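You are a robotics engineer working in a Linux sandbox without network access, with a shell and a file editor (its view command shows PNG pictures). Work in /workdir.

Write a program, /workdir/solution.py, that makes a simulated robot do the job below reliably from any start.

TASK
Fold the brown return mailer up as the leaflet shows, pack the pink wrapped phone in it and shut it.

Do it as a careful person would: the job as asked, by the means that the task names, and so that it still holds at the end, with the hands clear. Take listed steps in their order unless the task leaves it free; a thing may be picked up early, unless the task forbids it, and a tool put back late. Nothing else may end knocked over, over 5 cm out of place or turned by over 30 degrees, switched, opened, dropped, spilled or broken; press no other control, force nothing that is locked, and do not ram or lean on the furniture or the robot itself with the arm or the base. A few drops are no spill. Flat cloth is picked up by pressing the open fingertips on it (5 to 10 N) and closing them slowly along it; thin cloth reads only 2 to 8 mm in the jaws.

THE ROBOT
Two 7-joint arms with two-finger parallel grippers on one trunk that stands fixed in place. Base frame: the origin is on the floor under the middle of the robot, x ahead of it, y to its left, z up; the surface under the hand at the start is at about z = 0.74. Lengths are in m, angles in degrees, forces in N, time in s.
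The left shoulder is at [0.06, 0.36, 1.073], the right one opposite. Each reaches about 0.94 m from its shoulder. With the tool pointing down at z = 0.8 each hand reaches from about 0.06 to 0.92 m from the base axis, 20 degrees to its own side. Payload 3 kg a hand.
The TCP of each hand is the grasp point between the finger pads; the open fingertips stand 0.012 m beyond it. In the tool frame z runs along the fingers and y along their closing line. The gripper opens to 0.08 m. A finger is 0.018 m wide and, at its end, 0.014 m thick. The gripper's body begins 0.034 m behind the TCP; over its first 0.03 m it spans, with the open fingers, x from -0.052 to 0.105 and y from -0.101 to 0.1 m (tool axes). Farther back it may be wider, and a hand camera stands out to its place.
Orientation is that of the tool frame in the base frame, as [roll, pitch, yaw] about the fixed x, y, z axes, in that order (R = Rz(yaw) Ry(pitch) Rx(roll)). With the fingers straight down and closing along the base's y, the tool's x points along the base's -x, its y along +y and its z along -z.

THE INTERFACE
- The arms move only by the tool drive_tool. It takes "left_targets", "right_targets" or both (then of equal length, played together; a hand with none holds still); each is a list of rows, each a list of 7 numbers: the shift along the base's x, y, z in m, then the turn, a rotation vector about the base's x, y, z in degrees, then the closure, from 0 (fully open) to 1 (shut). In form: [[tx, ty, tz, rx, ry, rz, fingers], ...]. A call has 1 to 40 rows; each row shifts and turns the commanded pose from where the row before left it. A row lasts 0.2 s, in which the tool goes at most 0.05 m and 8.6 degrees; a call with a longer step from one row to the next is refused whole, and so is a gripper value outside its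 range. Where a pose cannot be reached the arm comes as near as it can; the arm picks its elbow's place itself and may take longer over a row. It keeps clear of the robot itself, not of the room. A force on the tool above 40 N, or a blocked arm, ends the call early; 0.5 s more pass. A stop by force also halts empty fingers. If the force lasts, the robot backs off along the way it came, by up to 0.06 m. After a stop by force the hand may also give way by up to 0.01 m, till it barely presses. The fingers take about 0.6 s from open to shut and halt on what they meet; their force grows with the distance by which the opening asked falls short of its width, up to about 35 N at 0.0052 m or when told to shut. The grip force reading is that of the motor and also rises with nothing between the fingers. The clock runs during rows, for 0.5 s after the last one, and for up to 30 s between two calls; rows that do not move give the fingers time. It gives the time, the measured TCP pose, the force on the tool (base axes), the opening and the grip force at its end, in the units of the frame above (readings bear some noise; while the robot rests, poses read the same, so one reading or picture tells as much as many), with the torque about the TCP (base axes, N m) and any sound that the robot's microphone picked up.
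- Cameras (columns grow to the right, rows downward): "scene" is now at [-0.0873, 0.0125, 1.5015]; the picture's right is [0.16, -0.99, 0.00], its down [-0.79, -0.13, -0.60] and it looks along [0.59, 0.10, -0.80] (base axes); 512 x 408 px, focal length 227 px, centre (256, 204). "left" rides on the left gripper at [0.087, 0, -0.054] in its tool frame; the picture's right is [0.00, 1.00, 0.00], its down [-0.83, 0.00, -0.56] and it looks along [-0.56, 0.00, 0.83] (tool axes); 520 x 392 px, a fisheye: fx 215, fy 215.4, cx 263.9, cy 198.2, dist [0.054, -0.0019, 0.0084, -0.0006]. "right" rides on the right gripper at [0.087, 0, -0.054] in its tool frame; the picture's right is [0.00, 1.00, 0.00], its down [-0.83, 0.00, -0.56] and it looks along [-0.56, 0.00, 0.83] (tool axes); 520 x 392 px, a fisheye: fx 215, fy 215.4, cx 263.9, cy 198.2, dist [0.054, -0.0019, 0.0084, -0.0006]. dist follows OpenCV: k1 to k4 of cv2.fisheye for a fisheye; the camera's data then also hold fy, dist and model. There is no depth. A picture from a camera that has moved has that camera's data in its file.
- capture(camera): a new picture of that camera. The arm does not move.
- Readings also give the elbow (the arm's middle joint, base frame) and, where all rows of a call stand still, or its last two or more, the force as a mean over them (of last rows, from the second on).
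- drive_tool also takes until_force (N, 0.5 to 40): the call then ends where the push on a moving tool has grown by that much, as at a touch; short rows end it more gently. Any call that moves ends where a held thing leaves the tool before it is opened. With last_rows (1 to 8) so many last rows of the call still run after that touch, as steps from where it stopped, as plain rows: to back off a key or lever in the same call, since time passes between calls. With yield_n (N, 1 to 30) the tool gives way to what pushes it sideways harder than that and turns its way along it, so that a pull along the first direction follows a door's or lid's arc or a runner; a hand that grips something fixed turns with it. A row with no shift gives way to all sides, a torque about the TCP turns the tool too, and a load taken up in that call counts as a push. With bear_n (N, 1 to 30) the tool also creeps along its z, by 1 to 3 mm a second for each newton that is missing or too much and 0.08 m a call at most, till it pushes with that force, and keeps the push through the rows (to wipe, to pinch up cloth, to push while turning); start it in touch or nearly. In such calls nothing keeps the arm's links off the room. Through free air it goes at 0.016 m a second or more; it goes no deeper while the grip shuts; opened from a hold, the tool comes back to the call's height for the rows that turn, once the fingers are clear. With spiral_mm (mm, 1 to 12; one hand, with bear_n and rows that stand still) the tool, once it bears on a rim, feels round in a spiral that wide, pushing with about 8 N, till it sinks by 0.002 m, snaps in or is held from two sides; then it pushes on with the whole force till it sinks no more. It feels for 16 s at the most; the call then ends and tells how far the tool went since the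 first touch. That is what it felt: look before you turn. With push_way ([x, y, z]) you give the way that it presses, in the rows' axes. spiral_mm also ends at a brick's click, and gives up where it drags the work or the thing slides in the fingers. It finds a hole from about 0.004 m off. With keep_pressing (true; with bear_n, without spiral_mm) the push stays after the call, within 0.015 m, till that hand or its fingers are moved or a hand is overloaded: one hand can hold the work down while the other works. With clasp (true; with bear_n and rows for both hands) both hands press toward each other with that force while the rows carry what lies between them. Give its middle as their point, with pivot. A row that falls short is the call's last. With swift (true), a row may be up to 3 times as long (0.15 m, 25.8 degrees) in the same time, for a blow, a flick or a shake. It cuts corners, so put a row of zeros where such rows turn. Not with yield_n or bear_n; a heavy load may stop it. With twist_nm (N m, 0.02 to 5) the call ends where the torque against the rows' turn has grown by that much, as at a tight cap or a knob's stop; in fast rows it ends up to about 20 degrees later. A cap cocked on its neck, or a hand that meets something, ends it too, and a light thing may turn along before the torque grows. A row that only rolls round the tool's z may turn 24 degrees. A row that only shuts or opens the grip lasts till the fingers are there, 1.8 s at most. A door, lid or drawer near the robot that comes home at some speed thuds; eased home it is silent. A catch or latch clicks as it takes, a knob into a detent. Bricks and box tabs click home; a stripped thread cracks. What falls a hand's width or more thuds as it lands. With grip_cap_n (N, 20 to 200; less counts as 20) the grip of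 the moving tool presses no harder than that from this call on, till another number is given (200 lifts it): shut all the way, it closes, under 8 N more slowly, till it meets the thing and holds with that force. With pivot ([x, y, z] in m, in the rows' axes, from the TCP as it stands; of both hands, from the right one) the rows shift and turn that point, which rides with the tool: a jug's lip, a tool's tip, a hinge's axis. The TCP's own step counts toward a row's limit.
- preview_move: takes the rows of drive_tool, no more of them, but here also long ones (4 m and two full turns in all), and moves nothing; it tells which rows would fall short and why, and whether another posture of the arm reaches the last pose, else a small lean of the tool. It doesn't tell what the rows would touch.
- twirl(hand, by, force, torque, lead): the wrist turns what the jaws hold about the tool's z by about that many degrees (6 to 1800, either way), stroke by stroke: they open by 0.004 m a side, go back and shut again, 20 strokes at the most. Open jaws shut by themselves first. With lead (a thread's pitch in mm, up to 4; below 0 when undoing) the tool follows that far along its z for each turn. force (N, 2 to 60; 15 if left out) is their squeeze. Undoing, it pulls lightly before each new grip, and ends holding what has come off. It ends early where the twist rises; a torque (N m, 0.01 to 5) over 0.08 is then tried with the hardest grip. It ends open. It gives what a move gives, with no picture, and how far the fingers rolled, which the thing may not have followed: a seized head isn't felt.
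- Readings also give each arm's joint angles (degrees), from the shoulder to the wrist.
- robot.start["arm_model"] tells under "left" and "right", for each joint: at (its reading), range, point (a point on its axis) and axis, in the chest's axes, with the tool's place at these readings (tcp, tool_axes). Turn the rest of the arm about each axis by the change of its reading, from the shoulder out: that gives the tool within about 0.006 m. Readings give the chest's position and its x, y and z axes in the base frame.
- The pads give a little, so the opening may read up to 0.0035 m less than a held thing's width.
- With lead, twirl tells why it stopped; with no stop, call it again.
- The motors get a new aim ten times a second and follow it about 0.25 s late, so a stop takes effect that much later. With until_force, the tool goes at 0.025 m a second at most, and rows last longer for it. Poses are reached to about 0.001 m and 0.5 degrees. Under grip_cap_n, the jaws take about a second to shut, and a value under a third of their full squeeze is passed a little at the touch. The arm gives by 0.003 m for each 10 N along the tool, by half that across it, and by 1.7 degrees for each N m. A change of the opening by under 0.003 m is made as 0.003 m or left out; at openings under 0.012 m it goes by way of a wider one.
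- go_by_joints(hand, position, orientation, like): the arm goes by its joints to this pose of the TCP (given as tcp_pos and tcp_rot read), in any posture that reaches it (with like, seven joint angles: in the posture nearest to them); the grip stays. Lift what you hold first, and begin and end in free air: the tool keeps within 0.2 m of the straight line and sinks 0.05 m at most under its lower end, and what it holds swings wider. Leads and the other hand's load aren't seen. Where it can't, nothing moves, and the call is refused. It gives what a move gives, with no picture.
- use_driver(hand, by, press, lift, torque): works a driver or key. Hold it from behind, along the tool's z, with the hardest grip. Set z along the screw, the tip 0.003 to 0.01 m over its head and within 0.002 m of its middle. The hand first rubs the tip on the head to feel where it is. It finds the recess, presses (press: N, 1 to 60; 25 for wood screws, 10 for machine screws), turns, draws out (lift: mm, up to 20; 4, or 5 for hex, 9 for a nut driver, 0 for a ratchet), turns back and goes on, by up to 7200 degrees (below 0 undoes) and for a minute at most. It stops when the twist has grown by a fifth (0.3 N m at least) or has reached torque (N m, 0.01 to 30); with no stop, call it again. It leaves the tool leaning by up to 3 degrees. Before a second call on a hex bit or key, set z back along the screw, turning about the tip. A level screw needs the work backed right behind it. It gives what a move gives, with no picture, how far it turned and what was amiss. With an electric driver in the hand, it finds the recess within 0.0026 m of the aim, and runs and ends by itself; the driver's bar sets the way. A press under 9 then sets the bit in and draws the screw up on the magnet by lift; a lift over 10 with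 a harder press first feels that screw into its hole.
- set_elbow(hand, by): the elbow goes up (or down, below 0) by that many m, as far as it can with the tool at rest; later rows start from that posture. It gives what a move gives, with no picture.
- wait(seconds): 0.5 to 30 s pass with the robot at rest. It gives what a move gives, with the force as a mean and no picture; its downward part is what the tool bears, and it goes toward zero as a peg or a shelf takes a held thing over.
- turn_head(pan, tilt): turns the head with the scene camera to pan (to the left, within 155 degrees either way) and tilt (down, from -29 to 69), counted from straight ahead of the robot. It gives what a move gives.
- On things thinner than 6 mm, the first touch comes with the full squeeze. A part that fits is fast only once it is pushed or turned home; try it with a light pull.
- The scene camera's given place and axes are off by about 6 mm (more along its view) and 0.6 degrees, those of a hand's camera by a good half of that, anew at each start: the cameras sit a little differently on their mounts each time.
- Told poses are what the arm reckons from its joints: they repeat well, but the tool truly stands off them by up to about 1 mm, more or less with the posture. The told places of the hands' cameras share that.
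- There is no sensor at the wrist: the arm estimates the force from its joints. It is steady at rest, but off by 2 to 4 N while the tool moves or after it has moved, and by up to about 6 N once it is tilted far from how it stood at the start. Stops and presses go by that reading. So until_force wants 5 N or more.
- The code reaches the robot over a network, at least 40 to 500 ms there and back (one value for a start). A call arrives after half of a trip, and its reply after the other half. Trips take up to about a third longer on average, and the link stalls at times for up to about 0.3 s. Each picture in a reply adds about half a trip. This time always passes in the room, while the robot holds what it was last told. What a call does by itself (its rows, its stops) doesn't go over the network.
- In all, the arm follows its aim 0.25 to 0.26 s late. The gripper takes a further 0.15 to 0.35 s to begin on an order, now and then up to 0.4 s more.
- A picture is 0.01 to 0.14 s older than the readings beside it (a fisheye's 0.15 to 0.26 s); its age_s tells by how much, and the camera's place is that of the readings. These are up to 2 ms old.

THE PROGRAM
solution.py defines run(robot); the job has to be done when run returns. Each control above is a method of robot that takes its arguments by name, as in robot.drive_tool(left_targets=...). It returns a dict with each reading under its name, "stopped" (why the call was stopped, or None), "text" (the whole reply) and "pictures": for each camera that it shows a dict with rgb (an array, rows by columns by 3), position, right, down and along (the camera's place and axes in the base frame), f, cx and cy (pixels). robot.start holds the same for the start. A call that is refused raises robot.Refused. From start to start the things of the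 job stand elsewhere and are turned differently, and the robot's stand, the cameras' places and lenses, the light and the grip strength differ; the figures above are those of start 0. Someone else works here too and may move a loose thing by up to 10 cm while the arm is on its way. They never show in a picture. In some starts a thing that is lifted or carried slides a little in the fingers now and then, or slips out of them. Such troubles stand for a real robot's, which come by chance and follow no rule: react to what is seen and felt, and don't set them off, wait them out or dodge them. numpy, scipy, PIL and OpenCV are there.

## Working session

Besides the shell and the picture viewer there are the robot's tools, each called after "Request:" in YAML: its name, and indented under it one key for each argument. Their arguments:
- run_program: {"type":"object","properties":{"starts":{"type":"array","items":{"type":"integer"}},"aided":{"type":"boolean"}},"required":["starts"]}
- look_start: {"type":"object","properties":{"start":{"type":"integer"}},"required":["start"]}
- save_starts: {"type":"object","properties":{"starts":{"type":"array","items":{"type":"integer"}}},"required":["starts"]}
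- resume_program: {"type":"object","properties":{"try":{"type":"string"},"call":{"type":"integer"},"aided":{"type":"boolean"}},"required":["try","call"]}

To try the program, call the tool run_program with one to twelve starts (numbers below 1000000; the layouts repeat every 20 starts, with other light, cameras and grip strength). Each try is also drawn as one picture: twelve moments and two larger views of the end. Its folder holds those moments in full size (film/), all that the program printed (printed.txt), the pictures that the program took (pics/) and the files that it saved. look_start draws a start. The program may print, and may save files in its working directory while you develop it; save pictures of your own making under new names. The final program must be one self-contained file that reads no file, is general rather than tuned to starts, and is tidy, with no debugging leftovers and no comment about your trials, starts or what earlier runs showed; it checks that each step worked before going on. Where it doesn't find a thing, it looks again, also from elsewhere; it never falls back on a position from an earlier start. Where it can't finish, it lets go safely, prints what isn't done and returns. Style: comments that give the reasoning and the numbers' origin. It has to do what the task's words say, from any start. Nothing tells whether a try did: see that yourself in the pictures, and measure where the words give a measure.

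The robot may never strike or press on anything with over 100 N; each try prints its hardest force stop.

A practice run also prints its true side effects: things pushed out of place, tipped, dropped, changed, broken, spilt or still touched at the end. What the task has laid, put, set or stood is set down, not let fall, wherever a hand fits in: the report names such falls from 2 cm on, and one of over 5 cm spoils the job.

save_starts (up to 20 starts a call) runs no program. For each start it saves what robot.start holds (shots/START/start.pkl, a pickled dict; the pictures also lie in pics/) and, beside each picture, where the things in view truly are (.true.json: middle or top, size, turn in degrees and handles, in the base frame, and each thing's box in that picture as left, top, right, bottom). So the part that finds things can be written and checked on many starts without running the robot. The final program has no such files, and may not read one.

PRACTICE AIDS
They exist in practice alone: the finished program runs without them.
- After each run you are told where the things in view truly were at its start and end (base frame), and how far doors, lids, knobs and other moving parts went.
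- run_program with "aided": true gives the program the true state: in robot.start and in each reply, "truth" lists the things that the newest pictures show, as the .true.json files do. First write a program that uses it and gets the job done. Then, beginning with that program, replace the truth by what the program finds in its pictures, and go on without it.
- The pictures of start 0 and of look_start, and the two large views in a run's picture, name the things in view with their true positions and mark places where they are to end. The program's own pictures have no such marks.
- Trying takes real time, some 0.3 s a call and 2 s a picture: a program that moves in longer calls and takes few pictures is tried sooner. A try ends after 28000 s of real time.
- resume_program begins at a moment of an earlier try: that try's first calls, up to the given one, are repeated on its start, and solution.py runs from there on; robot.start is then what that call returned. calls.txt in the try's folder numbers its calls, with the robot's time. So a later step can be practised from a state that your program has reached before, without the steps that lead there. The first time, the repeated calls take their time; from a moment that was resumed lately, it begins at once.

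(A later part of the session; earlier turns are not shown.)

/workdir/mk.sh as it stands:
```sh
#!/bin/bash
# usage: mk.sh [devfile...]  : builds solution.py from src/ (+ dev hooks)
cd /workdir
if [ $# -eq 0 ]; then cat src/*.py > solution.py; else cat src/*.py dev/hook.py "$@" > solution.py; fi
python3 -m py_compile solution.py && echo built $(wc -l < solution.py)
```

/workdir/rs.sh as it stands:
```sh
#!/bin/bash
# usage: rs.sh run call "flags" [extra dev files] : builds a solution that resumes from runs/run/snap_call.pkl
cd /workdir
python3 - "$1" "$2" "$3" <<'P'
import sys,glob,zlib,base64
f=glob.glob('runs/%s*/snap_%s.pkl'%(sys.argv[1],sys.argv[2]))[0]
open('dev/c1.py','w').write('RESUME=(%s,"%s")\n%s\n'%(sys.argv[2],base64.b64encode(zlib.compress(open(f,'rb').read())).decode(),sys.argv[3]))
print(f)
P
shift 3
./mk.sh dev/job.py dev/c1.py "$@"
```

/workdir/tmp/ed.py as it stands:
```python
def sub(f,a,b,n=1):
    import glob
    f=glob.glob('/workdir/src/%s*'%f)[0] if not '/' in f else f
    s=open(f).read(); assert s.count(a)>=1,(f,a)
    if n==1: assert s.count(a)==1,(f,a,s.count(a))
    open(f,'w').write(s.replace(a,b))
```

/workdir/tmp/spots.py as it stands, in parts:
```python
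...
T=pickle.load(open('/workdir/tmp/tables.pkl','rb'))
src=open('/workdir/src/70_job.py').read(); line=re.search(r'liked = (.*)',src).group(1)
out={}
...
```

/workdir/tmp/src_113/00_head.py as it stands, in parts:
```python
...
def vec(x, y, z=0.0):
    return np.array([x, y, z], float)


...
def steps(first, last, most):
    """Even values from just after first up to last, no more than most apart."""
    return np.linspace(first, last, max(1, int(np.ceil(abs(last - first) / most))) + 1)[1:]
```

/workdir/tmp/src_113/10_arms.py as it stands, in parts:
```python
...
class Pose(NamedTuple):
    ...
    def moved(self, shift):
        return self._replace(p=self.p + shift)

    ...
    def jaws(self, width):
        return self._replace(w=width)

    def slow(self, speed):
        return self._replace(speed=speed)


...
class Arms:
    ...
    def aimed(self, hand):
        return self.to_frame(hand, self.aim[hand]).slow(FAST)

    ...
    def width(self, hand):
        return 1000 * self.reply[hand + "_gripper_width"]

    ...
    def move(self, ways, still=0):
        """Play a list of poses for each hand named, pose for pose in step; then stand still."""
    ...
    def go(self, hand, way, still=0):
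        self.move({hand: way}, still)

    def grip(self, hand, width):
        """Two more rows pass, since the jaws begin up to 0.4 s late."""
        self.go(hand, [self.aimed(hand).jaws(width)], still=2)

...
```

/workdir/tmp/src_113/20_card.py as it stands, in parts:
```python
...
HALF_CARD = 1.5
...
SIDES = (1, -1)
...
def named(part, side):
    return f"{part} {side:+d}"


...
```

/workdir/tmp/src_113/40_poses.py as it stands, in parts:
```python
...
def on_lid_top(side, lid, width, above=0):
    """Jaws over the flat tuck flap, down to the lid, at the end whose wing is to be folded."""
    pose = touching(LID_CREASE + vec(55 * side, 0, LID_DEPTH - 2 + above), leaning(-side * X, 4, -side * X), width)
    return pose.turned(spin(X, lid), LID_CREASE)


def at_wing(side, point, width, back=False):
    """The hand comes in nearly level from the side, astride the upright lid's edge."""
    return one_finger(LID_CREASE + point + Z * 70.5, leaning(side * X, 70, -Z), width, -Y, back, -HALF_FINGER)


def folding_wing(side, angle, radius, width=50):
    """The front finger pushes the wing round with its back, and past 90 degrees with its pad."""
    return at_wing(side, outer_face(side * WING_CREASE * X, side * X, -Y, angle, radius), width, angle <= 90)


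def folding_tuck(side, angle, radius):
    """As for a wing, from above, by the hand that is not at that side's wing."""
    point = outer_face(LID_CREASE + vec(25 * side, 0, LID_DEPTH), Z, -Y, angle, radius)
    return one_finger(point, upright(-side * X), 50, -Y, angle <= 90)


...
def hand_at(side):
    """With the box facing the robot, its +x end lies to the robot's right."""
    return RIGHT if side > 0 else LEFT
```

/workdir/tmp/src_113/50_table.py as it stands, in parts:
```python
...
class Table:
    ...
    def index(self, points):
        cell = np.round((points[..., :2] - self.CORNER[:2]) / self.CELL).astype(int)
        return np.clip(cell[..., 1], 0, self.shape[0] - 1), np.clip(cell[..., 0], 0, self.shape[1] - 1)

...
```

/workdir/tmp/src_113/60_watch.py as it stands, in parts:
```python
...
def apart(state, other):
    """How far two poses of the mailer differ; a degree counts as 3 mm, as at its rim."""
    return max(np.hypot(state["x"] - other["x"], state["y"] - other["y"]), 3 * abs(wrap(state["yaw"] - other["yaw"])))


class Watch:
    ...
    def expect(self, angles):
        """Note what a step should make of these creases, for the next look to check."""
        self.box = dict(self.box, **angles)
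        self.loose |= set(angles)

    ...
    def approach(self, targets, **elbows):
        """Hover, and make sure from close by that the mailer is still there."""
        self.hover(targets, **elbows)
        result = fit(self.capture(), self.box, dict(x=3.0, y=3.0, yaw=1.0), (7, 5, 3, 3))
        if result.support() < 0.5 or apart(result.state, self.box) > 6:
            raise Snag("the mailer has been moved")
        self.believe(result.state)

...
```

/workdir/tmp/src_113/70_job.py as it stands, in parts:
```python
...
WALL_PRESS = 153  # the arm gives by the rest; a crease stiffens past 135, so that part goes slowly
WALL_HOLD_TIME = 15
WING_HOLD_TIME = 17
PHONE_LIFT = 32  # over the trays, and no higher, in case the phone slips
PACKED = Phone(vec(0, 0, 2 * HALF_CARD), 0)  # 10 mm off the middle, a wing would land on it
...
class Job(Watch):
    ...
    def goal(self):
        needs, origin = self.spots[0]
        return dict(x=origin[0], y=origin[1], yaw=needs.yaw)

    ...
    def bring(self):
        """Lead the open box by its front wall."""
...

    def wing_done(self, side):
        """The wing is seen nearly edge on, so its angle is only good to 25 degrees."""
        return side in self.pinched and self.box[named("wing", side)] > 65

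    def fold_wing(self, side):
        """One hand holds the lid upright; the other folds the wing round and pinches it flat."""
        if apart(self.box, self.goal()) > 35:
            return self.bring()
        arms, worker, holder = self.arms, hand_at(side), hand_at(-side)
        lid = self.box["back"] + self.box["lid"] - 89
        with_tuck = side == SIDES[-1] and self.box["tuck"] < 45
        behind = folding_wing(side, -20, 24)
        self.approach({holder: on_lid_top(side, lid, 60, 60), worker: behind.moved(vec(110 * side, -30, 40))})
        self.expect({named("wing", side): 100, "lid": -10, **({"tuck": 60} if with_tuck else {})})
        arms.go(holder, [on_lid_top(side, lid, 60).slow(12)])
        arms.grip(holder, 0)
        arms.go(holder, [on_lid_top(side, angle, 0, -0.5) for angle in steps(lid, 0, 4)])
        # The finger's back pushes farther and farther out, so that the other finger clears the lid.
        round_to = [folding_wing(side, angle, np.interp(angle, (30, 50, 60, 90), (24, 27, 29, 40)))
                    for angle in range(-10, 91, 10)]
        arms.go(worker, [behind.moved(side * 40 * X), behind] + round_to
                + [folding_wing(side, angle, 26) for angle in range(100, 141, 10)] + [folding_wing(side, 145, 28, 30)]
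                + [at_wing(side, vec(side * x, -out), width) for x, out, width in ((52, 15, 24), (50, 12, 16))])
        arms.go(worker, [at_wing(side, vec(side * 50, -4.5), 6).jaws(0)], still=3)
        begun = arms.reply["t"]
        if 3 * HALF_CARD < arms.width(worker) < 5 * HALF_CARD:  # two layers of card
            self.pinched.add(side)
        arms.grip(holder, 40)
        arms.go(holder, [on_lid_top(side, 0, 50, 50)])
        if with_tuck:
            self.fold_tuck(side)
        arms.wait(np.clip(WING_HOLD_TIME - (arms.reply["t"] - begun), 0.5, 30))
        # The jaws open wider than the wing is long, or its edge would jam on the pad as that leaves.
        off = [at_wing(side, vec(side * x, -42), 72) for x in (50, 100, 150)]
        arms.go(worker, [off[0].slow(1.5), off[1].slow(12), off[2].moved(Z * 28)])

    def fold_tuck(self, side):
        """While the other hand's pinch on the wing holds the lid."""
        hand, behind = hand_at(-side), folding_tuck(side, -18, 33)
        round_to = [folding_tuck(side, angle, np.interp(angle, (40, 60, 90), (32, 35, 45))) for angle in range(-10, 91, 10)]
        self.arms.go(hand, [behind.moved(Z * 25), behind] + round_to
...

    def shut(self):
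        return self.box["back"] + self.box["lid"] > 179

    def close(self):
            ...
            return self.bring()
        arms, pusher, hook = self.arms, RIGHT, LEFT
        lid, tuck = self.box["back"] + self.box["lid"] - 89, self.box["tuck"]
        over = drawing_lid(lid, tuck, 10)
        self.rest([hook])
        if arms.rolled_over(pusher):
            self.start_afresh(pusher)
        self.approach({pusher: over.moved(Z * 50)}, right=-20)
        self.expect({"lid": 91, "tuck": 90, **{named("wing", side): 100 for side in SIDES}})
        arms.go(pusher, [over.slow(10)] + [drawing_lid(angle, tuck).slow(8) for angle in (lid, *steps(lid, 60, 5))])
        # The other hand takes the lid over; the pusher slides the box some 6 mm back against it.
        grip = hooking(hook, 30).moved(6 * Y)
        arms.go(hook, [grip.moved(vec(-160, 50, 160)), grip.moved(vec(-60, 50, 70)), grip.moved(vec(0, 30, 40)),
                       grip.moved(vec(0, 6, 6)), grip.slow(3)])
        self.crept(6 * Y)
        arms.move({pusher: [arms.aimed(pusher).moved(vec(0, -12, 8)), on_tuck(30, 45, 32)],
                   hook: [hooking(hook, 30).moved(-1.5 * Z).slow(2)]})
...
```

```bash
cd /workdir && cat tmp/ed.py && cat > dev/w1.py <<'E'
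def fold_wing(self, side):
        if apart(self.box, self.goal()) > 35:
            return self.bring()
        arms, worker, holder = self.arms, hand_at(side), hand_at(-side)
        lid = self.box["back"] + self.box["lid"] - 89
        with_tuck = side == SIDES[-1] and self.box["tuck"] < 45
        behind = folding_wing(side, -20, 24)
        self.approach({holder: on_lid_top(side, lid, 60, 60), worker: behind.moved(vec(110 * side, -30, 40))})
        self.expect({named("wing", side): 95, "lid": -10, **({"tuck": 60} if with_tuck else {})})
        arms.go(holder, [on_lid_top(side, lid, 60).slow(12)])
        arms.grip(holder, 0)
        arms.go(holder, [on_lid_top(side, angle, 0, -0.5) for angle in steps(lid, 0, 4)])
        round_to = [folding_wing(side, angle, np.interp(angle, (30, 50, 60, 90), (24, 27, 29, 40)))
                    for angle in range(-10, 91, 10)]
        loose = at_wing(side, vec(side * 50, -21), 23)
        arms.go(worker, [behind.moved(side * 40 * X), behind] + round_to
                + [folding_wing(side, angle, 26) for angle in range(100, 141, 10)] + [loose])
        arms.grip(holder, 40)
        tb = folding_tuck(side, -18, 33)
        arms.go(holder, [on_lid_top(side, 0, 50, 50)] + [tb.moved(Z * 25), tb] * with_tuck)
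        arms.go(worker, [at_wing(side, vec(side * 50, -4.5), 6).jaws(0)], still=2)
        print('w', arms.width(worker))
        if 3 * HALF_CARD < arms.width(worker) < 5 * HALF_CARD:  # two layers of card
            self.pinched.add(side)
        if with_tuck:
            round_to = [folding_tuck(side, angle, np.interp(angle, (40, 60, 90), (32, 35, 45))) for angle in (10, 35, 55, 75, 90)]
            pinch = arms.aimed(worker)
            arms.move({holder: round_to + [round_to[-1]] * 2 + [folding_tuck(side, angle, 31) for angle in range(100, 126, 5)],
                       worker: [pinch] * 3 + [pinch.jaws(23)] * 2 + [loose]}, still=2)
            free = folding_tuck(side, 90.5, 31)
            arms.go(holder, [folding_tuck(side, angle, 31) for angle in (115, 105, 95)] + [free.moved(Z * 25), free.moved(Z * 70)])
        else:
            arms.go(worker, [arms.aimed(worker).jaws(23), loose])
        off = [at_wing(side, vec(side * x, -42), 72) for x in (50, 100, 150)]
        arms.go(worker, [off[0].slow(1.5), off[1].slow(12), off[2].moved(Z * 28)])
Job.fold_wing=fold_wing
E
./rs.sh 108_start43 404 "STOP=13" dev/w1.py
```

```text
def sub(f,a,b,n=1):
    import glob
    f=glob.glob('/workdir/src/%s*'%f)[0] if not '/' in f else f
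    s=open(f).read(); assert s.count(a)>=1,(f,a)
    if n==1: assert s.count(a)==1,(f,a,s.count(a))
    open(f,'w').write(s.replace(a,b))
runs/108_start43/snap_404.pkl
built 2208
```

Request:
resume_program:
  try: "108_start43"
  call: 404
  aided: true

```text
start 43: the program ran to its end; ended at 790 s after 53 calls; force stops 0; side effects: return box lid is still touched; return box left dust is still touched; picture: runs/115_start43/film.png
truly, at the start (base frame, m): brown return mailer middle [0.469, 0.141, 0.741], turned -39.0 degrees; pink wrapped phone middle [0.502, -0.094, 0.751], turned 8.0 degrees; brown return mailer inside top [0.472, 0.144, 0.743], turned -39.0 degrees; red front shell middle [0.564, -0.218, 0.751], turned -90.0 degrees; brown return mailer left lid wing middle [0.488, 0.317, 0.741], turned to 0.0 degrees (shut 90.0, open 0.0); brown return mailer tuck flap middle [0.606, 0.307, 0.741], turned to -0.0 degrees (shut 90.0, open 0.0); brown return mailer lid middle [0.562, 0.254, 0.741], turned to -0.0 degrees (shut 90.0, open 0.0); brown return mailer left back ear middle [0.429, 0.268, 0.741], turned to 0.0 degrees (shut 90.0, open 0.0); white keypad middle [0.424, -0.218, 0.756], turned -90.0 degrees; brown return mailer back wall middle [0.516, 0.198, 0.741], turned to -0.0 degrees (shut 90.0, open 0.0); green keypad board middle [0.564, -0.303, 0.754], turned -90.0 degrees; brown return mailer right front ear middle [0.51, 0.013, 0.741], turned to -0.0 degrees (shut 90.0, open 0.0); brown return mailer right inner wall middle [0.599, 0.035, 0.741], turned to 0.0 degrees (shut 90.0, open 0.0); large parts board middle [0.506, -0.304, 0.746], turned -90.0 degrees; brown return mailer right lid wing middle [0.639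, 0.193, 0.741], turned to 0.0 degrees (shut 90.0, open 0.0); brown return mailer right wall top middle [0.579, 0.051, 0.741], turned to 0.0 degrees (shut 90.0, open 0.0)
truly, at the end (base frame, m): brown return mailer middle [0.424, 0.132, 0.742], turned -94.0 degrees; pink wrapped phone middle [0.422, 0.131, 0.754], turned 86.0 degrees; brown return mailer inside top [0.428, 0.132, 0.743], turned -94.0 degrees; brown return mailer left lid wing middle [0.471, 0.198, 0.839], turned to 146.9 degrees (shut 90.0, open 0.0); brown return mailer tuck flap middle [0.476, 0.128, 0.906], turned to 0.3 degrees (shut 90.0, open 0.0); brown return mailer lid middle [0.475, 0.128, 0.837], turned to -2.5 degrees (shut 90.0, open 0.0); brown return mailer left wall top middle [0.43, 0.222, 0.787], turned to 93.2 degrees (shut 90.0, open 0.0); brown return mailer left inner wall middle [0.43, 0.218, 0.765], turned to 85.9 degrees (shut 90.0, open 0.0); brown return mailer left outer wall middle [0.431, 0.225, 0.764], turned to 89.4 degrees (shut 90.0, open 0.0); brown return mailer back wall middle [0.475, 0.128, 0.765], turned to 91.3 degrees (shut 90.0, open 0.0); brown return mailer right lid wing middle [0.453, 0.049, 0.839], turned to 93.7 degrees (shut 90.0, open 0.0); brown return mailer front wall middle [0.372, 0.136, 0.764], turned to 89.4 degrees (shut 90.0, open 0.0); brown return mailer right wall top middle [0.417, 0.042, 0.787], turned to 87.1 degrees (shut 90.0, open 0.0); brown return mailer right inner wall middle [0.418, 0.046, 0.765], turned to 92.0 degrees (shut 90.0, open 0.0); brown return mailer right outer wall middle [0.417, 0.039, 0.764], turned to 89.4 degrees (shut 90.0, open 0.0); leaflet middle [0.832, 0.2, 0.873], turned -99.0 degrees
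truly, parts that move: brown return mailer left lid wing turns from 90 (shut) to 0 (open) degrees: 0 at the start, -0.4 to 146.9 on the way, 146.9 at the end; brown return mailer tuck flap turns from 90 (shut) to 0 (open) degrees: -0 at the start, -0.6 to 4.2 on the way, 0.3 at the end; brown return mailer lid turns from 90 (shut) to 0 (open) degrees: -0 at the start, -31.9 to -0 on the way, -2.5 at the end; brown return mailer left back ear turns from 90 (shut) to 0 (open) degrees: 0 at the start, 0 to 0 on the way, 0 at the end; brown return mailer back wall turns from 90 (shut) to 0 (open) degrees: -0 at the start, -0 to 91.3 on the way, 91.3 at the end; brown return mailer right front ear turns from 90 (shut) to 0 (open) degrees: -0 at the start, -0 to -0 on the way, -0 at the end; brown return mailer right inner wall turns from 90 (shut) to 0 (open) degrees: 0 at the start, 0 to 92 on the way, 92 at the end; brown return mailer right lid wing turns from 90 (shut) to 0 (open) degrees: 0 at the start, -0.1 to 172 on the way, 93.7 at the end
w 6.7
 12:n437 422,123,-93   ;il("fold the lid's wings", lambda: self.wing_done(side), lambda: self.fold_wing(side))
    ~~~~~~~~~~^^^^^^^^^^^^^^^^^^^^^^^^^^^^^^^^^^^^^^^^^^^^^^^^^^^^^^^^^^^^^^^^^^^^^^^^^^^^^^^^^^^^
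  File "solution.py", line 2156, in until
    super().until(what,done,step,**kw)
    ~~~~~~~~~~~~~^^^^^^^^^^^^^^^^^^^^^
  File "solution.py", line 1579, in until
    step()
    ~~~~^^
  File "solution.py", line 1569, in <lambda>
    self.until("fold the lid's wings", lambda: self.wing_done(side), lambda: self.fold_wing(side))
                                                                             ~~~~~~~~~~~~~~^^^^^^
  File "solution.py", line 2192, in fold_wing
    arms.go(holder, [on_lid_top(side, 0, 50, 50)] + [tb.moved(Z * 25), tb] * with_tuck)
                                                    ~~~~~~~~~~~~~~~~~~~~~~~^~~~~~~~~~~
TypeError: can't multiply sequence by non-int of type 'numpy.bool'
```

```bash
cd /workdir && python3 tmp/lg.py 115_start43 16 70 | grep -v go_b | cut -c1-150 | grep -v ",220 .*,220 "
```

```text
16 driv 731 l:54,109,140 F-0,-1,-0 w60 r:228,71,153 F2,-3,-2 w50  lid=-32 bwall=89 Rtop=87 Rinn=92 Rout=89 Ltop=93 fwall=89 Linn=86 | 429,120,-90
17 driv 733 l:54,110,141 F-0,-1,-0 w3  | 429,120,-90
18 driv 736 l:55,58,156 F-1,1,-2 w3 r:229,77,152 F2,-3,-2 w50  tuck=4 lid=-6 bwall=91 | 423,121,-90
19 driv 741 l:54,55,157 F3,-1,1 w3 r:63,44,113 F1,-3,-4 w21  Rwing=149 tuck=2 lid=-4 Lout=89 | 426,119,-90
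20 driv 742 l:53,54,156 F1,-1,-0 w40 r:64,44,113 F3,-4,-3 w21  | 426,119,-90
21 driv 744 l:52,56,207 F0,-0,-1 w50 r:63,45,113 F3,-4,-3 w21  | 426,119,-91
22 driv 746 l:52,54,207 F0,-0,-1 w50 r:62,52,113 F4,-5,-2 w7  Rwing=172 | 429,120,-92
23 driv 747 l:53,60,207 F0,-0,-1 w50 r:64,51,113 F3,-1,-2 w23  Rwing=148 lid=-9 | 424,122,-93
24 driv 750 l:53,61,207 F1,-1,0 w50 r:163,59,141 F2,-3,-4 w72  Rwing=94 lid=-16 | 423,122,-93
30 driv 760 l:-159,13,220 F2,-1,-1 w80 r:160,30,219 F4,-1,-3 w80  | 423,122,-93
43 driv 775 l:-230,70,152 F-1,1,-1 w50 r:-55,89,212 F2,-1,-1 w60  | 423,122,-93
48 driv 779 l:-230,70,153 F-1,0,-1 w50 r:-54,78,155 F1,0,-0 w60  | 423,122,-93
49 driv 781 l:-230,70,152 F-1,0,-1 w50 r:-54,78,155 F1,1,-1 w3  | 423,122,-93
50 driv 782 l:-229,71,153 F-1,-0,-1 w50 r:-54,53,158 F4,0,1 w3  lid=-2 | 422,123,-93
51 driv 787 l:-61,37,113 F6,-2,0 w29 r:-54,50,158 F-2,2,2 w3  Lwing=133 tuck=0 | 425,126,-95
52 driv 789 l:-57,41,113 F1,-1,-0 w23 r:-48,51,158 F2,-0,-1 w40  Lwing=147 | 424,132,-94 stopped in row 1 (left hand): the held thing left the tool; t
53 driv 790 r:-45,51,156 F1,-0,-1 w40  | 424,132,-94
```

```bash
cd /workdir && python3 - <<'E'
exec(open('tmp/ed.py').read())
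sub('70','''WALL_HOLD_TIME = 15
WING_HOLD_TIME = 17
''','''WALL_HOLD_TIME = 15
''')
s=open('src/70_job.py').read()
a=s.index('    def wing_done'); b=s.index('    def shut(self)')
s=s[:a]+'''    def wing_done(self, side):
        """The wing is seen nearly edge on, so its angle is only good to 25 degrees."""
        return side in self.pinched and self.box[named("wing", side)] > 55

    def fold_wing(self, side):
        """One hand holds the lid upright; the other folds the wing round and pinches it flat.

        The pinch is brief: after one second the wing keeps 94 degrees, after ten it would keep 103.
        """
        if apart(self.box, self.goal()) > 35:
            return self.bring()
        arms, worker, holder = self.arms, hand_at(side), hand_at(-side)
        lid = self.box["back"] + self.box["lid"] - 89
        with_tuck = side == SIDES[-1] and self.box["tuck"] < 45
        behind = folding_wing(side, -20, 24)
        self.approach({holder: on_lid_top(side, lid, 60, 60), worker: behind.moved(vec(110 * side, -30, 40))})
        self.expect({named("wing", side): 95, "lid": -12, **({"tuck": 60} if with_tuck else {})})
        arms.go(holder, [on_lid_top(side, lid, 60).slow(12)])
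        arms.grip(holder, 0)
        arms.go(holder, [on_lid_top(side, angle, 0, -0.5) for angle in steps(lid, 0, 4)])
        # The finger's back pushes farther and farther out, so that the other finger clears the lid.
        round_to = [folding_wing(side, angle, np.interp(angle, (30, 50, 60, 90), (24, 27, 29, 40)))
                    for angle in range(-10, 91, 10)]
        arms.go(worker, [behind.moved(side * 40 * X), behind] + round_to
                + [folding_wing(side, angle, 26) for angle in range(100, 141, 10)] + [folding_wing(side, 145, 28, 30)]
                + [at_wing(side, vec(side * x, -out), width) for x, out, width in ((52, 15, 24), (50, 14, 19))])
        arms.grip(holder, 40)
        ready = folding_tuck(side, -35, 33)
        arms.go(holder, [on_lid_top(side, 0, 50, 50)] + ([ready.moved(Z * 30), ready] if with_tuck else []))
        pinch, eased = at_wing(side, vec(side * 50, -4.5), 6).jaws(0), at_wing(side, vec(side * 50, -15.5), 17)
        arms.go(worker, [pinch], still=2)
        if 3 * HALF_CARD < arms.width(worker) < 5 * HALF_CARD:  # two layers of card
            self.pinched.add(side)
        easing = [pinch.jaws(eased.w), eased]  # the jaws begin a row later than the arm
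        if with_tuck:
            self.fold_tuck(side, [pinch] * 2 + easing)
        else:
            arms.go(worker, easing)
        # The jaws open wider than the wing is long, or its edge would jam on the pad as that leaves.
        off = [at_wing(side, vec(side * x, -42), 72) for x in (50, 100, 150)]
        arms.go(worker, [off[0].slow(1.5), off[1].slow(12), off[2].moved(Z * 28)])

    def fold_tuck(self, side, at_the_wing):
        """The other hand's pinch holds the lid till the push on the flap points down."""
        hand = hand_at(-side)
        round_to = [folding_tuck(side, *at) for at in ((10, 32), (45, 33), (72, 39), (90, 45), (90, 45))]
        self.arms.move({hand: round_to + [folding_tuck(side, angle, 31) for angle in range(100, 126, 5)],
                        hand_at(side): at_the_wing}, still=2)
        free = folding_tuck(side, 90.5, 31)
        self.arms.go(hand, [folding_tuck(side, angle, 31) for angle in (115, 105, 95)]
                     + [free.moved(Z * 25), free.moved(Z * 70)])

'''+s[b:]
s=s.replace('''**{named("wing", side): 100 for side in SIDES}})''','''**{named("wing", side): 95 for side in SIDES}})''')
open('src/70_job.py','w').write(s)
E
grep -n "wing" src/[1-6]*.py | grep -v swing | cut -c1-170; ./rs.sh 108_start43 404 ""
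```

```text
src/20_card.py:54:    wing = [(1, 0), (93, 0), (81, 34), (42, 34), (20, 23), (8, 13)]
src/20_card.py:64:            named("wing", s): Panel("lid", (s * WING_CREASE, 0), -90 * s, [(-s * u, v) for u, v in wing]),
src/20_card.py:84:            # The corner itself has no one tangent; it serves only for drawing.
src/40_poses.py:55:# Beside the tuck flap the lid's edge is only 6 mm long; turned fingers go past it to the wing's.
src/40_poses.py:57:    *(on_panel(flat_blank(0, 0, 0, 0), "wing +1", *PANELS["wing +1"].outline[i]) for i in (1, 2)), 70)])
src/40_poses.py:107:    """Fingers laid nearly level, to pass under the lid's wing. wall is -1 for the front.
src/40_poses.py:171:    """Jaws over the flat tuck flap, down to the lid, at the end whose wing is to be folded."""
src/40_poses.py:176:def at_wing(side, point, width, back=False):
src/40_poses.py:181:def folding_wing(side, angle, radius, width=50):
src/40_poses.py:182:    """The front finger pushes the wing round with its back, and past 90 degrees with its pad."""
src/40_poses.py:183:    return at_wing(side, outer_face(side * WING_CREASE * X, side * X, -Y, angle, radius), width, angle <= 90)
src/40_poses.py:187:    """As for a wing, from above, by the hand that is not at that side's wing."""
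src/40_poses.py:192:def drawing_lid(lid, tuck, gap=-1.5):
src/50_table.py:166:    """Creasing the wings and the tuck flap, and shutting the lid."""
src/50_table.py:168:    hands += [(hand_at(side), folding_wing(side, -20, 24).moved(side * 40 * X)) for side in SIDES]
runs/108_start43/snap_404.pkl
built 2177
```

Request:
resume_program:
  try: "108_start43"
  call: 404
  aided: true

```text
start 43: the program ran to its end; ended at 1027 s after 200 calls; force stops 0; side effects: none; picture: runs/116_start43/film.png
truly, at the start (base frame, m): brown return mailer middle [0.469, 0.141, 0.741], turned -39.0 degrees; pink wrapped phone middle [0.502, -0.094, 0.751], turned 8.0 degrees; brown return mailer inside top [0.472, 0.144, 0.743], turned -39.0 degrees; red front shell middle [0.564, -0.218, 0.751], turned -90.0 degrees; brown return mailer left lid wing middle [0.488, 0.317, 0.741], turned to 0.0 degrees (shut 90.0, open 0.0); brown return mailer tuck flap middle [0.606, 0.307, 0.741], turned to -0.0 degrees (shut 90.0, open 0.0); brown return mailer lid middle [0.562, 0.254, 0.741], turned to -0.0 degrees (shut 90.0, open 0.0); brown return mailer left back ear middle [0.429, 0.268, 0.741], turned to 0.0 degrees (shut 90.0, open 0.0); white keypad middle [0.424, -0.218, 0.756], turned -90.0 degrees; brown return mailer back wall middle [0.516, 0.198, 0.741], turned to -0.0 degrees (shut 90.0, open 0.0); green keypad board middle [0.564, -0.303, 0.754], turned -90.0 degrees; brown return mailer right front ear middle [0.51, 0.013, 0.741], turned to -0.0 degrees (shut 90.0, open 0.0); brown return mailer right inner wall middle [0.599, 0.035, 0.741], turned to 0.0 degrees (shut 90.0, open 0.0); large parts board middle [0.506, -0.304, 0.746], turned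 -90.0 degrees; brown return mailer right lid wing middle [0.639, 0.193, 0.741], turned to 0.0 degrees (shut 90.0, open 0.0); brown return mailer right wall top middle [0.579, 0.051, 0.741], turned to 0.0 degrees (shut 90.0, open 0.0)
truly, at the end (base frame, m): brown return mailer middle [0.388, 0.133, 0.741], turned -97.0 degrees; pink wrapped phone middle [0.384, 0.132, 0.754], turned 83.0 degrees; brown return mailer left lid wing middle [0.398, 0.212, 0.804], turned to 99.9 degrees (shut 90.0, open 0.0); brown return mailer right lid wing middle [0.378, 0.053, 0.804], turned to 94.8 degrees (shut 90.0, open 0.0); brown return mailer left wall top middle [0.399, 0.223, 0.786], turned to 93.1 degrees (shut 90.0, open 0.0); brown return mailer right wall top middle [0.377, 0.044, 0.787], turned to 87.1 degrees (shut 90.0, open 0.0); brown return mailer tuck flap middle [0.34, 0.139, 0.851], turned to 20.2 degrees (shut 90.0, open 0.0); brown return mailer left outer wall middle [0.4, 0.226, 0.764], turned to 89.4 degrees (shut 90.0, open 0.0); brown return mailer left inner wall middle [0.399, 0.219, 0.764], turned to 86.0 degrees (shut 90.0, open 0.0); brown return mailer right outer wall middle [0.377, 0.04, 0.764], turned to 89.4 degrees (shut 90.0, open 0.0); brown return mailer lid middle [0.398, 0.132, 0.816], turned to 52.5 degrees (shut 90.0, open 0.0); brown return mailer back wall middle [0.439, 0.127, 0.764], turned to 91.3 degrees (shut 90.0, open 0.0); brown return mailer front wall middle [0.337, 0.139, 0.764], turned to 89.7 degrees (shut 90.0, open 0.0); white keypad middle [0.424, -0.218, 0.756], turned -90.0 degrees; red front shell middle [0.564, -0.218, 0.751], turned -90.0 degrees; small display middle [0.424, -0.303, 0.755], turned -90.0 degrees
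truly, parts that move: brown return mailer left lid wing turns from 90 (shut) to 0 (open) degrees: 0 at the start, -0.4 to 172 on the way, 99.9 at the end; brown return mailer tuck flap turns from 90 (shut) to 0 (open) degrees: -0 at the start, -0.8 to 43.6 on the way, 20.2 at the end; brown return mailer lid turns from 90 (shut) to 0 (open) degrees: -0 at the start, -31.9 to 86.7 on the way, 52.5 at the end; brown return mailer left back ear turns from 90 (shut) to 0 (open) degrees: 0 at the start, 0 to 0 on the way, 0 at the end; brown return mailer back wall turns from 90 (shut) to 0 (open) degrees: -0 at the start, -0 to 91.7 on the way, 91.3 at the end; brown return mailer right front ear turns from 90 (shut) to 0 (open) degrees: -0 at the start, -0 to 89.4 on the way, 89.4 at the end; brown return mailer right inner wall turns from 90 (shut) to 0 (open) degrees: 0 at the start, 0 to 92 on the way, 92 at the end; brown return mailer right lid wing turns from 90 (shut) to 0 (open) degrees: 0 at the start, -0.1 to 172 on the way, 94.8 at the end
 12:n437 422,127,-94   ; 13:n469 451,124,-100   tuck=21/22; 14:n502 429,125,-99   lid=52/51; 14:n538 417,127,-98   lid=53/52; 14:n571 402,131,-97   lid=53/52; 14:n604 388,134,-97   lid=53/52;NOT DONE shut the lid it does not work after several tries
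```

```bash
cd /workdir && python3 tmp/lg.py 116_start43 18 60 | grep -v go_b | cut -c1-150 | grep -v ",220 "
```

```text
18 driv 736 l:54,58,157 F-1,1,-1 w3 r:227,77,153 F2,-3,-3 w50  tuck=4 lid=-5 Rtop=87 bwall=91 Rinn=92 Rout=89 fwall=89 Ltop=93 Linn=86 | 422,120,-90
19 driv 741 l:55,58,157 F0,-0,-0 w3 r:66,53,113 F6,-4,-3 w19  Rwing=160 Lout=89 | 423,121,-90
20 driv 742 l:56,58,157 F2,-1,-0 w40 r:67,53,113 F5,-3,-2 w19  Rwing=152 tuck=1 lid=-9 | 423,122,-90
21 driv 744 l:56,59,207 F1,-1,-1 w50 r:67,55,112 F4,-4,-3 w19  | 422,123,-91
22 driv 746 l:57,52,207 F1,-1,-1 w50 r:67,52,113 F3,-5,-2 w6  Rwing=172 lid=-3 | 430,124,-92
23 driv 747 l:56,60,207 F1,-1,-1 w50 r:67,55,113 F3,-2,-3 w17  Rwing=154 lid=-9 | 424,126,-94
24 driv 750 l:56,60,207 F1,-1,-0 w50 r:167,63,141 F1,-3,-2 w72  Rwing=95 lid=-16 | 424,126,-94
37 driv 767 l:-193,40,219 F0,-2,-2 w50 r:54,60,219 F2,-0,-2 w60  | 424,126,-94
43 driv 775 l:-230,68,152 F-2,1,-0 w50 r:-56,89,212 F1,-2,-1 w60  | 424,126,-94
48 driv 779 l:-230,68,153 F-1,0,-0 w50 r:-56,77,154 F1,1,1 w60  | 424,126,-94
49 driv 781 l:-230,69,153 F-1,0,-1 w50 r:-55,78,154 F2,1,0 w3  | 423,126,-94
50 driv 782 l:-229,70,153 F-1,0,-1 w50 r:-54,53,157 F2,1,2 w3  lid=-2 | 422,127,-94
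51 driv 788 l:-67,51,113 F-1,-1,1 w19 r:-56,56,157 F4,0,2 w3  Lwing=160 lid=-4 | 420,126,-94
52 driv 789 l:-67,51,113 F-0,0,1 w19 r:-57,55,156 F2,-1,-1 w40  Lwing=152 lid=-8 | 420,125,-94
53 driv 791 l:-67,52,113 F1,-1,0 w19 r:-27,116,185 F4,-1,-1 w50  lid=-9 | 420,124,-93
54 driv 793 l:-67,52,113 F0,-2,1 w6 r:-25,111,185 F4,-1,-1 w50  Lwing=172 lid=-3 | 425,123,-92
55 driv 796 l:-70,5,112 F0,2,1 w18 r:-33,12,146 F4,-5,7 w50  Lwing=170 tuck=44 lid=34 | 455,121,-101
56 driv 798 l:-70,7,114 F0,-1,7 w17 r:-31,12,229 F3,-1,-2 w50  lid=31 tuck=22 | 453,121,-101
57 driv 800 l:-169,0,141 F-1,-0,-0 w72 r:-30,14,229 F3,-1,-1 w50  Lwing=100 lid=5 | 452,123,-100
```

```bash
cd /workdir && cat src/60_watch.py && cat dev/off.py
```

```text
# ---------------------------------------------------------------------------------------------
# Keeping track of the mailer and the phone
# ---------------------------------------------------------------------------------------------

# In the base frame: over the leaflets' 265 mm, and out of the head camera's view of the work.
REST = {hand: Pose(vec(430, 380 * OUTWARD[hand], 335), upright(OUTWARD[hand] * Y), OPEN) for hand in HANDS}
REST_POSTURE = (-130, 47, 134, 147, -33, 73, -64)  # by the arms' model, with the elbow swung out
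PLACE = {"x": 15.0, "y": 15.0, "yaw": 6.0}  # prior standard deviations of the mailer's pose
CAMERAS = ("scene", LEFT, RIGHT)
HEAD_PAN, HEAD_TILT = 8, 56  # toward the middle of both arms' reach


def lookouts(swing):
    """Both hands over the mailer, their cameras swung from the outside toward the robot."""
    cameras = {hand: spin(Z, OUTWARD[hand] * swing) @ Y * OUTWARD[hand] for hand in HANDS}
    return {hand: Pose(vec(0, 160 * OUTWARD[hand], TRAVEL), leaning(camera, 12, camera), OPEN)
            for hand, camera in cameras.items()}


def apart(state, other):
    """How far two poses of the mailer differ; a degree counts as 3 mm, as at its rim."""
    return max(np.hypot(state["x"] - other["x"], state["y"] - other["y"]), 3 * abs(wrap(state["yaw"] - other["yaw"])))


class Watch:
    """Finds the mailer and the phone, and keeps the arms' frame on the mailer."""

    def __init__(self, robot):
        self.robot, self.arms = robot, Arms(robot)
        self.mounts = {camera: np.zeros(6) for camera in CAMERAS}
        self.table = self.box = self.phone = None
        self.loose = set()  # the creases that may have turned since the last look
        self.views = []

    def capture(self, cameras=CAMERAS):
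        hands = {hand: self.arms.reading(hand) for hand in HANDS}
        self.views = [View(camera, self.robot.capture(camera=camera)["pictures"][camera], hands, self.mounts)
                      for camera in cameras]
        return self.views

    def believe(self, state):
        self.box = state
        self.arms.set_frame(state["x"], state["y"], state["yaw"])

    def expect(self, angles):
        """Note what a step should make of these creases, for the next look to check."""
        self.box = dict(self.box, **angles)
        self.loose |= set(angles)

    def crept(self, shift):
        """Note that a push has slid the mailer by so much in its own frame."""
        x, y, _ = self.arms.origin + self.arms.axes @ shift
        self.believe(dict(self.box, x=x, y=y))

    def start_afresh(self, hand):
        """To the hand's rest in a plain posture. Going by its joints, it may sink by 50 mm."""
        arms = self.arms
        with suppress(OutOfReach):
            arms.go(hand, [self.aloft(hand, arms.aimed(hand).at_least(TRAVEL + 50))])
        arms.go_by_joints(hand, REST[hand].moved(Z * arms.table[hand]), REST_POSTURE)

    def fly(self, targets):
        """An arm that falls short may be caught in a poor posture, so it starts afresh."""
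        try:
            self.fly_by_stages(targets)
        except OutOfReach as short:
            for hand in short.hands:
                self.start_afresh(hand)
            self.fly_by_stages(targets)

    def fly_by_stages(self, targets):
        """Straight up, across over the lid, and straight down.

        The robot moves its joints as little as it can, so the elbows drift by up to 70 degrees on
        such a way. They are swung out again between its stages.
        """
        arms = self.arms
        up = {hand: self.aloft(hand, arms.aimed(hand)) for hand in targets}
        over = {hand: self.aloft(hand, target) for hand, target in targets.items()}
        stages = [up, over, targets]
        if max(up[hand].away_from(over[hand]) for hand in targets) > 150:
            stages.insert(1, {hand: self.aloft(hand, up[hand].halfway_to(over[hand])) for hand in targets})
        for stage in stages:
            if stage is over or max(pose.away_from(arms.aimed(hand)) for hand, pose in stage.items()) > 1:
                for hand in targets:
                    self.set_elbow(hand, stage[hand], ELBOWS[hand], 14)
                arms.reach(stage, 2.5 if stage is targets else 30)

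    def set_elbow(self, hand, pose, swing, slack):
        """For a move to pose. Within 220 mm of its shoulder, a swung wrist's bulge would meet it."""
        near = np.linalg.norm(wrist(hand, pose.turned(self.arms.axes), self.arms.origin)[:2])
        self.arms.swing_elbow(hand, np.interp(near, (220, 245), (min(swing, 15), swing)), slack)

    def aloft(self, hand, pose):
        """At the height for travel, and shifted by the least that leaves it within the arm's reach."""
        arms, pose, shifts = self.arms, pose.at_least(TRAVEL), square(150, 10)
        margin = arm_margin(hand, pose.turned(arms.axes), arms.origin + shifts)
        return pose.moved(shifts[np.argmax(np.minimum(margin, 8) - 0.2 * np.linalg.norm(shifts, axis=1))] @ arms.axes)

    def fly_in_base(self, targets):
        self.fly({hand: self.arms.to_frame(hand, pose.moved(Z * self.arms.table[hand]))
                  for hand, pose in targets.items()})

    def rest(self, hands=HANDS):
        self.fly_in_base({hand: REST[hand] for hand in hands})

    def look_out(self, swing):
        poses = lookouts(swing)
        middle = rim(self.box)[0].mean(0)
        _, origin = self.table.best_spot([Needs(0, np.zeros((0, 3)), list(poses.items()), [])],
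                                         vec(max(middle[0], 400), middle[1]))
        self.fly_in_base({hand: pose.moved(origin) for hand, pose in poses.items()})
        return self.capture()

    def survey(self):
        """Find the blank, the phone and the free part of the table, and calibrate the cameras."""
        arms = self.arms
        # The hands may start over a leaflet, so they draw back before they turn.
        arms.set_frame(0, 0, 0)
        arms.reach({hand: arms.aimed(hand)._replace(p=vec(430, arms.aimed(hand).p[1], 335)) for hand in HANDS}, 30)
        arms.reach(REST, 30)
        wide = self.find_blank()
        near = self.look_out(0)
        self.believe(fit(near, self.box, PLACE).state)
        self.feel_table()
        near += self.look_out(90)
        for mount in self.mounts.values():
            mount[:] = 0
        height = np.mean(list(arms.table.values()))
        result = fit(wide + near, dict(self.box, z=height), PLACE, (10, 7, 5, 3, 3, 3, 3), calibrate=True)
        if result.support() < 0.7:
            raise Snag("the blank was moved while it was being measured")
        self.believe(result.state)
        self.map_table(wide + near)

    def find_blank(self):
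        views, height = [], self.arms.table[LEFT]
        for pan in (HEAD_PAN, 40, -25):
            self.arms.take(self.robot.turn_head(pan=pan, tilt=HEAD_TILT))
            views += self.capture()
            table = Table(views, height)
            cells = table.cells[::2, ::2][table.things[::2, ::2]]
            cells = cells[views[-3].sample(views[-3].evidence, views[-3].pixels(cells + Z * height)[None])[0] > 0]
            if not len(cells):
                continue
            # The blank fits into its own outline fairly well in three ways, so its edges must decide.
            guesses = [search(views, flat_blank(0, 0, 0, height), cells, sector + np.arange(-12, 13, 6))
                       for sector in range(0, 360, 30)]
            state = max((fit(views, guess, PLACE, (10, 10, 7, 5)) for guess in guesses), key=Fit.support).state
            result = fit(views, state, PLACE, (10, 7, 5, 3, 3, 3), calibrate=True)
            self.phone = find_phone(views, height)
            if result.support() > 0.6 and self.phone:
                self.believe(result.state)
                self.map_table(views)
                return views
        raise Snag("the flat mailer and the phone are not both to be seen")

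    def map_table(self, views):
        self.table = Table(views, self.box["z"])
        self.table.disregard(np.split(rim(self.box)[0], RIM_STARTS), 12)
        self.table.disregard([self.phone.outline()], 20)

    def feel_table(self):
        """Each arm errs by a millimetre, a third of the card's edge; so each touches the card."""
        arms = self.arms
        poses = dict(self.table.best_spot(touch_needs(self.box["yaw"]), arms.origin, 0)[0].hands)
        self.hover({hand: pose.moved(Z * 60) for hand, pose in poses.items()})
        arms.move({hand: [pose.moved(Z * 20).slow(20)] for hand, pose in poses.items()})
        for height in np.arange(7.5, -16, -2.5):
            arms.move({hand: [pose.moved(Z * height).slow(4)] for hand, pose in poses.items()}, still=1)
            felt = {hand: arms.actual(hand).p[2] - pose.p[2] for hand, pose in poses.items()}
            if min(felt.values()) > height + 2:
                for hand in HANDS:
                    arms.table[hand] += felt[hand] + PAD_GIVE
                return
        raise Snag("the fingers do not meet the card")

    def locate(self, views):
        """Fit the mailer from where it should be, or else from ever farther round about."""
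        spread = dict(PLACE, **{crease: 15.0 if crease in self.loose else 2.0 for crease in CREASES})
        loose = [crease for crease in CREASES if crease in self.loose]
        for reach, sectors in ((40, [0]), (140, [0, -30, 30]), (210, range(0, 360, 30))):
            guesses = [search(views, self.box, square(reach, reach / 14), sector + np.arange(-12, 13, 3))
                       for sector in sectors]
            state = max((fit(views, guess, PLACE, (10, 7)) for guess in guesses), key=Fit.support).state
            result = fit(views, scan(views, state, loose), spread)
            if result.support() > 0.7:
                return result
        return None

    def look(self):
        for swing in (0, 60):
            result = self.locate(self.look_out(swing))
            if result:
                self.believe(result.state)
                if "lid" in self.loose and self.box["lid"] > 60:
                    self.box["lid"] = lid_by_print(self.views[1:], self.box)
                self.loose.clear()
                self.phone = find_phone(self.views, self.box["z"]) or self.phone
                return
        raise Snag("the mailer is not to be seen where it should be")

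    def seek_phone(self):
        """With the right hand high and out of the way; the head turns back afterwards."""
        self.rest([RIGHT])
        for pan in (HEAD_PAN, -25, 40):
            self.arms.take(self.robot.turn_head(pan=pan, tilt=HEAD_TILT))
            phone = find_phone(self.capture(), self.box["z"])
            if phone:
                break
        self.arms.take(self.robot.turn_head(pan=HEAD_PAN, tilt=HEAD_TILT))
        if phone is None:
            raise Snag("the phone is not to be seen")
        return phone

    def hover(self, targets, **elbows):
        """Fly from high up to just short of the card, and set the elbows for the work there."""
        self.fly(targets)
        for hand in targets:
            self.set_elbow(hand, targets[hand], elbows.get(hand, ELBOWS[hand]), 6)

    def approach(self, targets, **elbows):
        """Hover, and make sure from close by that the mailer is still there."""
        self.hover(targets, **elbows)
        result = fit(self.capture(), self.box, dict(x=3.0, y=3.0, yaw=1.0), (7, 5, 3, 3))
        if result.support() < 0.5 or apart(result.state, self.box) > 6:
            raise Snag("the mailer has been moved")
        self.believe(result.state)

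    def carry(self, holds, way, speed, turn):
        """Take the mailer along poses (x, y, yaw), at so many mm and degrees a row.

        holds gives the hands' poses in the box frame for each yaw.
        """
        places = [np.array([self.box["x"], self.box["y"], self.box["yaw"]])]
        for place in way:
            change = place - places[-1]
            change[2] = wrap(change[2])
            count = int(np.ceil(max(np.hypot(*change[:2]) / speed, abs(change[2]) / turn)))
            places += list(places[-1] + np.outer(np.arange(1, count + 1) / max(count, 1), change))
        self.arms.set_frame(0, 0, 0)
        self.box = dict(self.box, **dict(zip(PLACE, places[-1])))
        try:
            self.arms.move({hand: [holds(yaw)[hand].turned(spin(Z, yaw)).moved(vec(x, y)).slow(speed if index else 2)
                                   for index, (x, y, yaw) in enumerate(places)] for hand in holds(0)})
        finally:
            self.believe(self.box)


import sys,json,glob,os,time
exec(''.join(open(f).read() for f in sorted(glob.glob('/workdir/src/*.py'))))
exec(open('/workdir/dev/hook.py').read())
def loadrun(run):
    """list of (n, camera, picture, hands, truth)"""
    run=glob.glob('/workdir/runs/'+run)[0]
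    L=[json.loads(l) for l in open(run+'/log.jsonl')]
    pics=[f for f in sorted(glob.glob(run+'/pics/*.png'),key=lambda f:int(os.path.basename(f).split('_')[0])) if not os.path.basename(f).startswith('000')]
    out=[]; T={}; last=None; k=0
    for e in L:
        for t in e.get('truth',[]): T[short(t['name'])]=t
        if 'left_tcp_pos' in e: last=e
        if e['call']=='capture':
            f=pics[k]; k+=1
            assert e['camera'] in f,(e['camera'],f)
            c=json.load(open(f[:-4]+'.json')); c['rgb']=cv2.cvtColor(cv2.imread(f),cv2.COLOR_BGR2RGB)
            hands={h:Pose(np.multiply(last[h+'_tcp_pos'],1000),Rotation.from_euler('xyz',last[h+'_tcp_rot'],degrees=True).as_matrix(),1000*last[h+'_gripper_width']) for h in HANDS}
            out.append((e['n'],e['camera'],c,hands,dict(T)))
    return out
def newmounts(): return {c:np.zeros(6) for c in MOUNT_SPREAD}
def draw(view,state,scale=2,reach=3):
    im=cv2.resize(view.picture['rgb'][...,::-1],None,fx=scale,fy=scale,interpolation=cv2.INTER_CUBIC)
    hid=cv2.resize(view.hidden.astype(np.uint8),None,fx=scale,fy=scale,interpolation=cv2.INTER_NEAREST)>0
    im[hid]=im[hid]*0.6
    idx,P,ac,d=view.edges(*rim(state),reach)
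    for p,dd in zip(view.pixels(P),d):
        cv2.circle(im,tuple(np.round((p+.5)*scale-.5).astype(int)),1,(0,255,0) if abs(dd)<1.5 else (0,0,255),-1)
    return im
import pickle
def looks(run):
    """(entry, views, true state) for each look of a run"""
    D=loadrun(run); f=open(glob.glob('/workdir/runs/'+run)[0]+'/looks.pkl','rb'); out=[]
    while True:
        try: e=pickle.load(f)
        except EOFError: break
        d=[x for x in D if e['n']-2<=x[0]<=e['n']]
        if len(d)<3: continue
        out.append((e,[View(c,p,h,e['mounts']) for n,c,p,h,T in d],truestate(d[-1][4],e['box']) if 'brown return mailer' in d[-1][4] else None,d[-1][4]))
    return out
_j=open('/workdir/dev/job.py').read(); exec(_j[:_j.index('CHEAT=False')])
def mktable(top,things):
    tb=Table.__new__(Table); tb.top,tb.things,tb.shape=top,things.copy(),top.shape; tb.cells=block_points(tb.CORNER,tb.FAR_CORNER,tb.CELL).reshape(*tb.shape,3); tb.inside=tb.signed_distance(tb.top); tb.disregard([vec(0,-750)[None]],1); return tb
```

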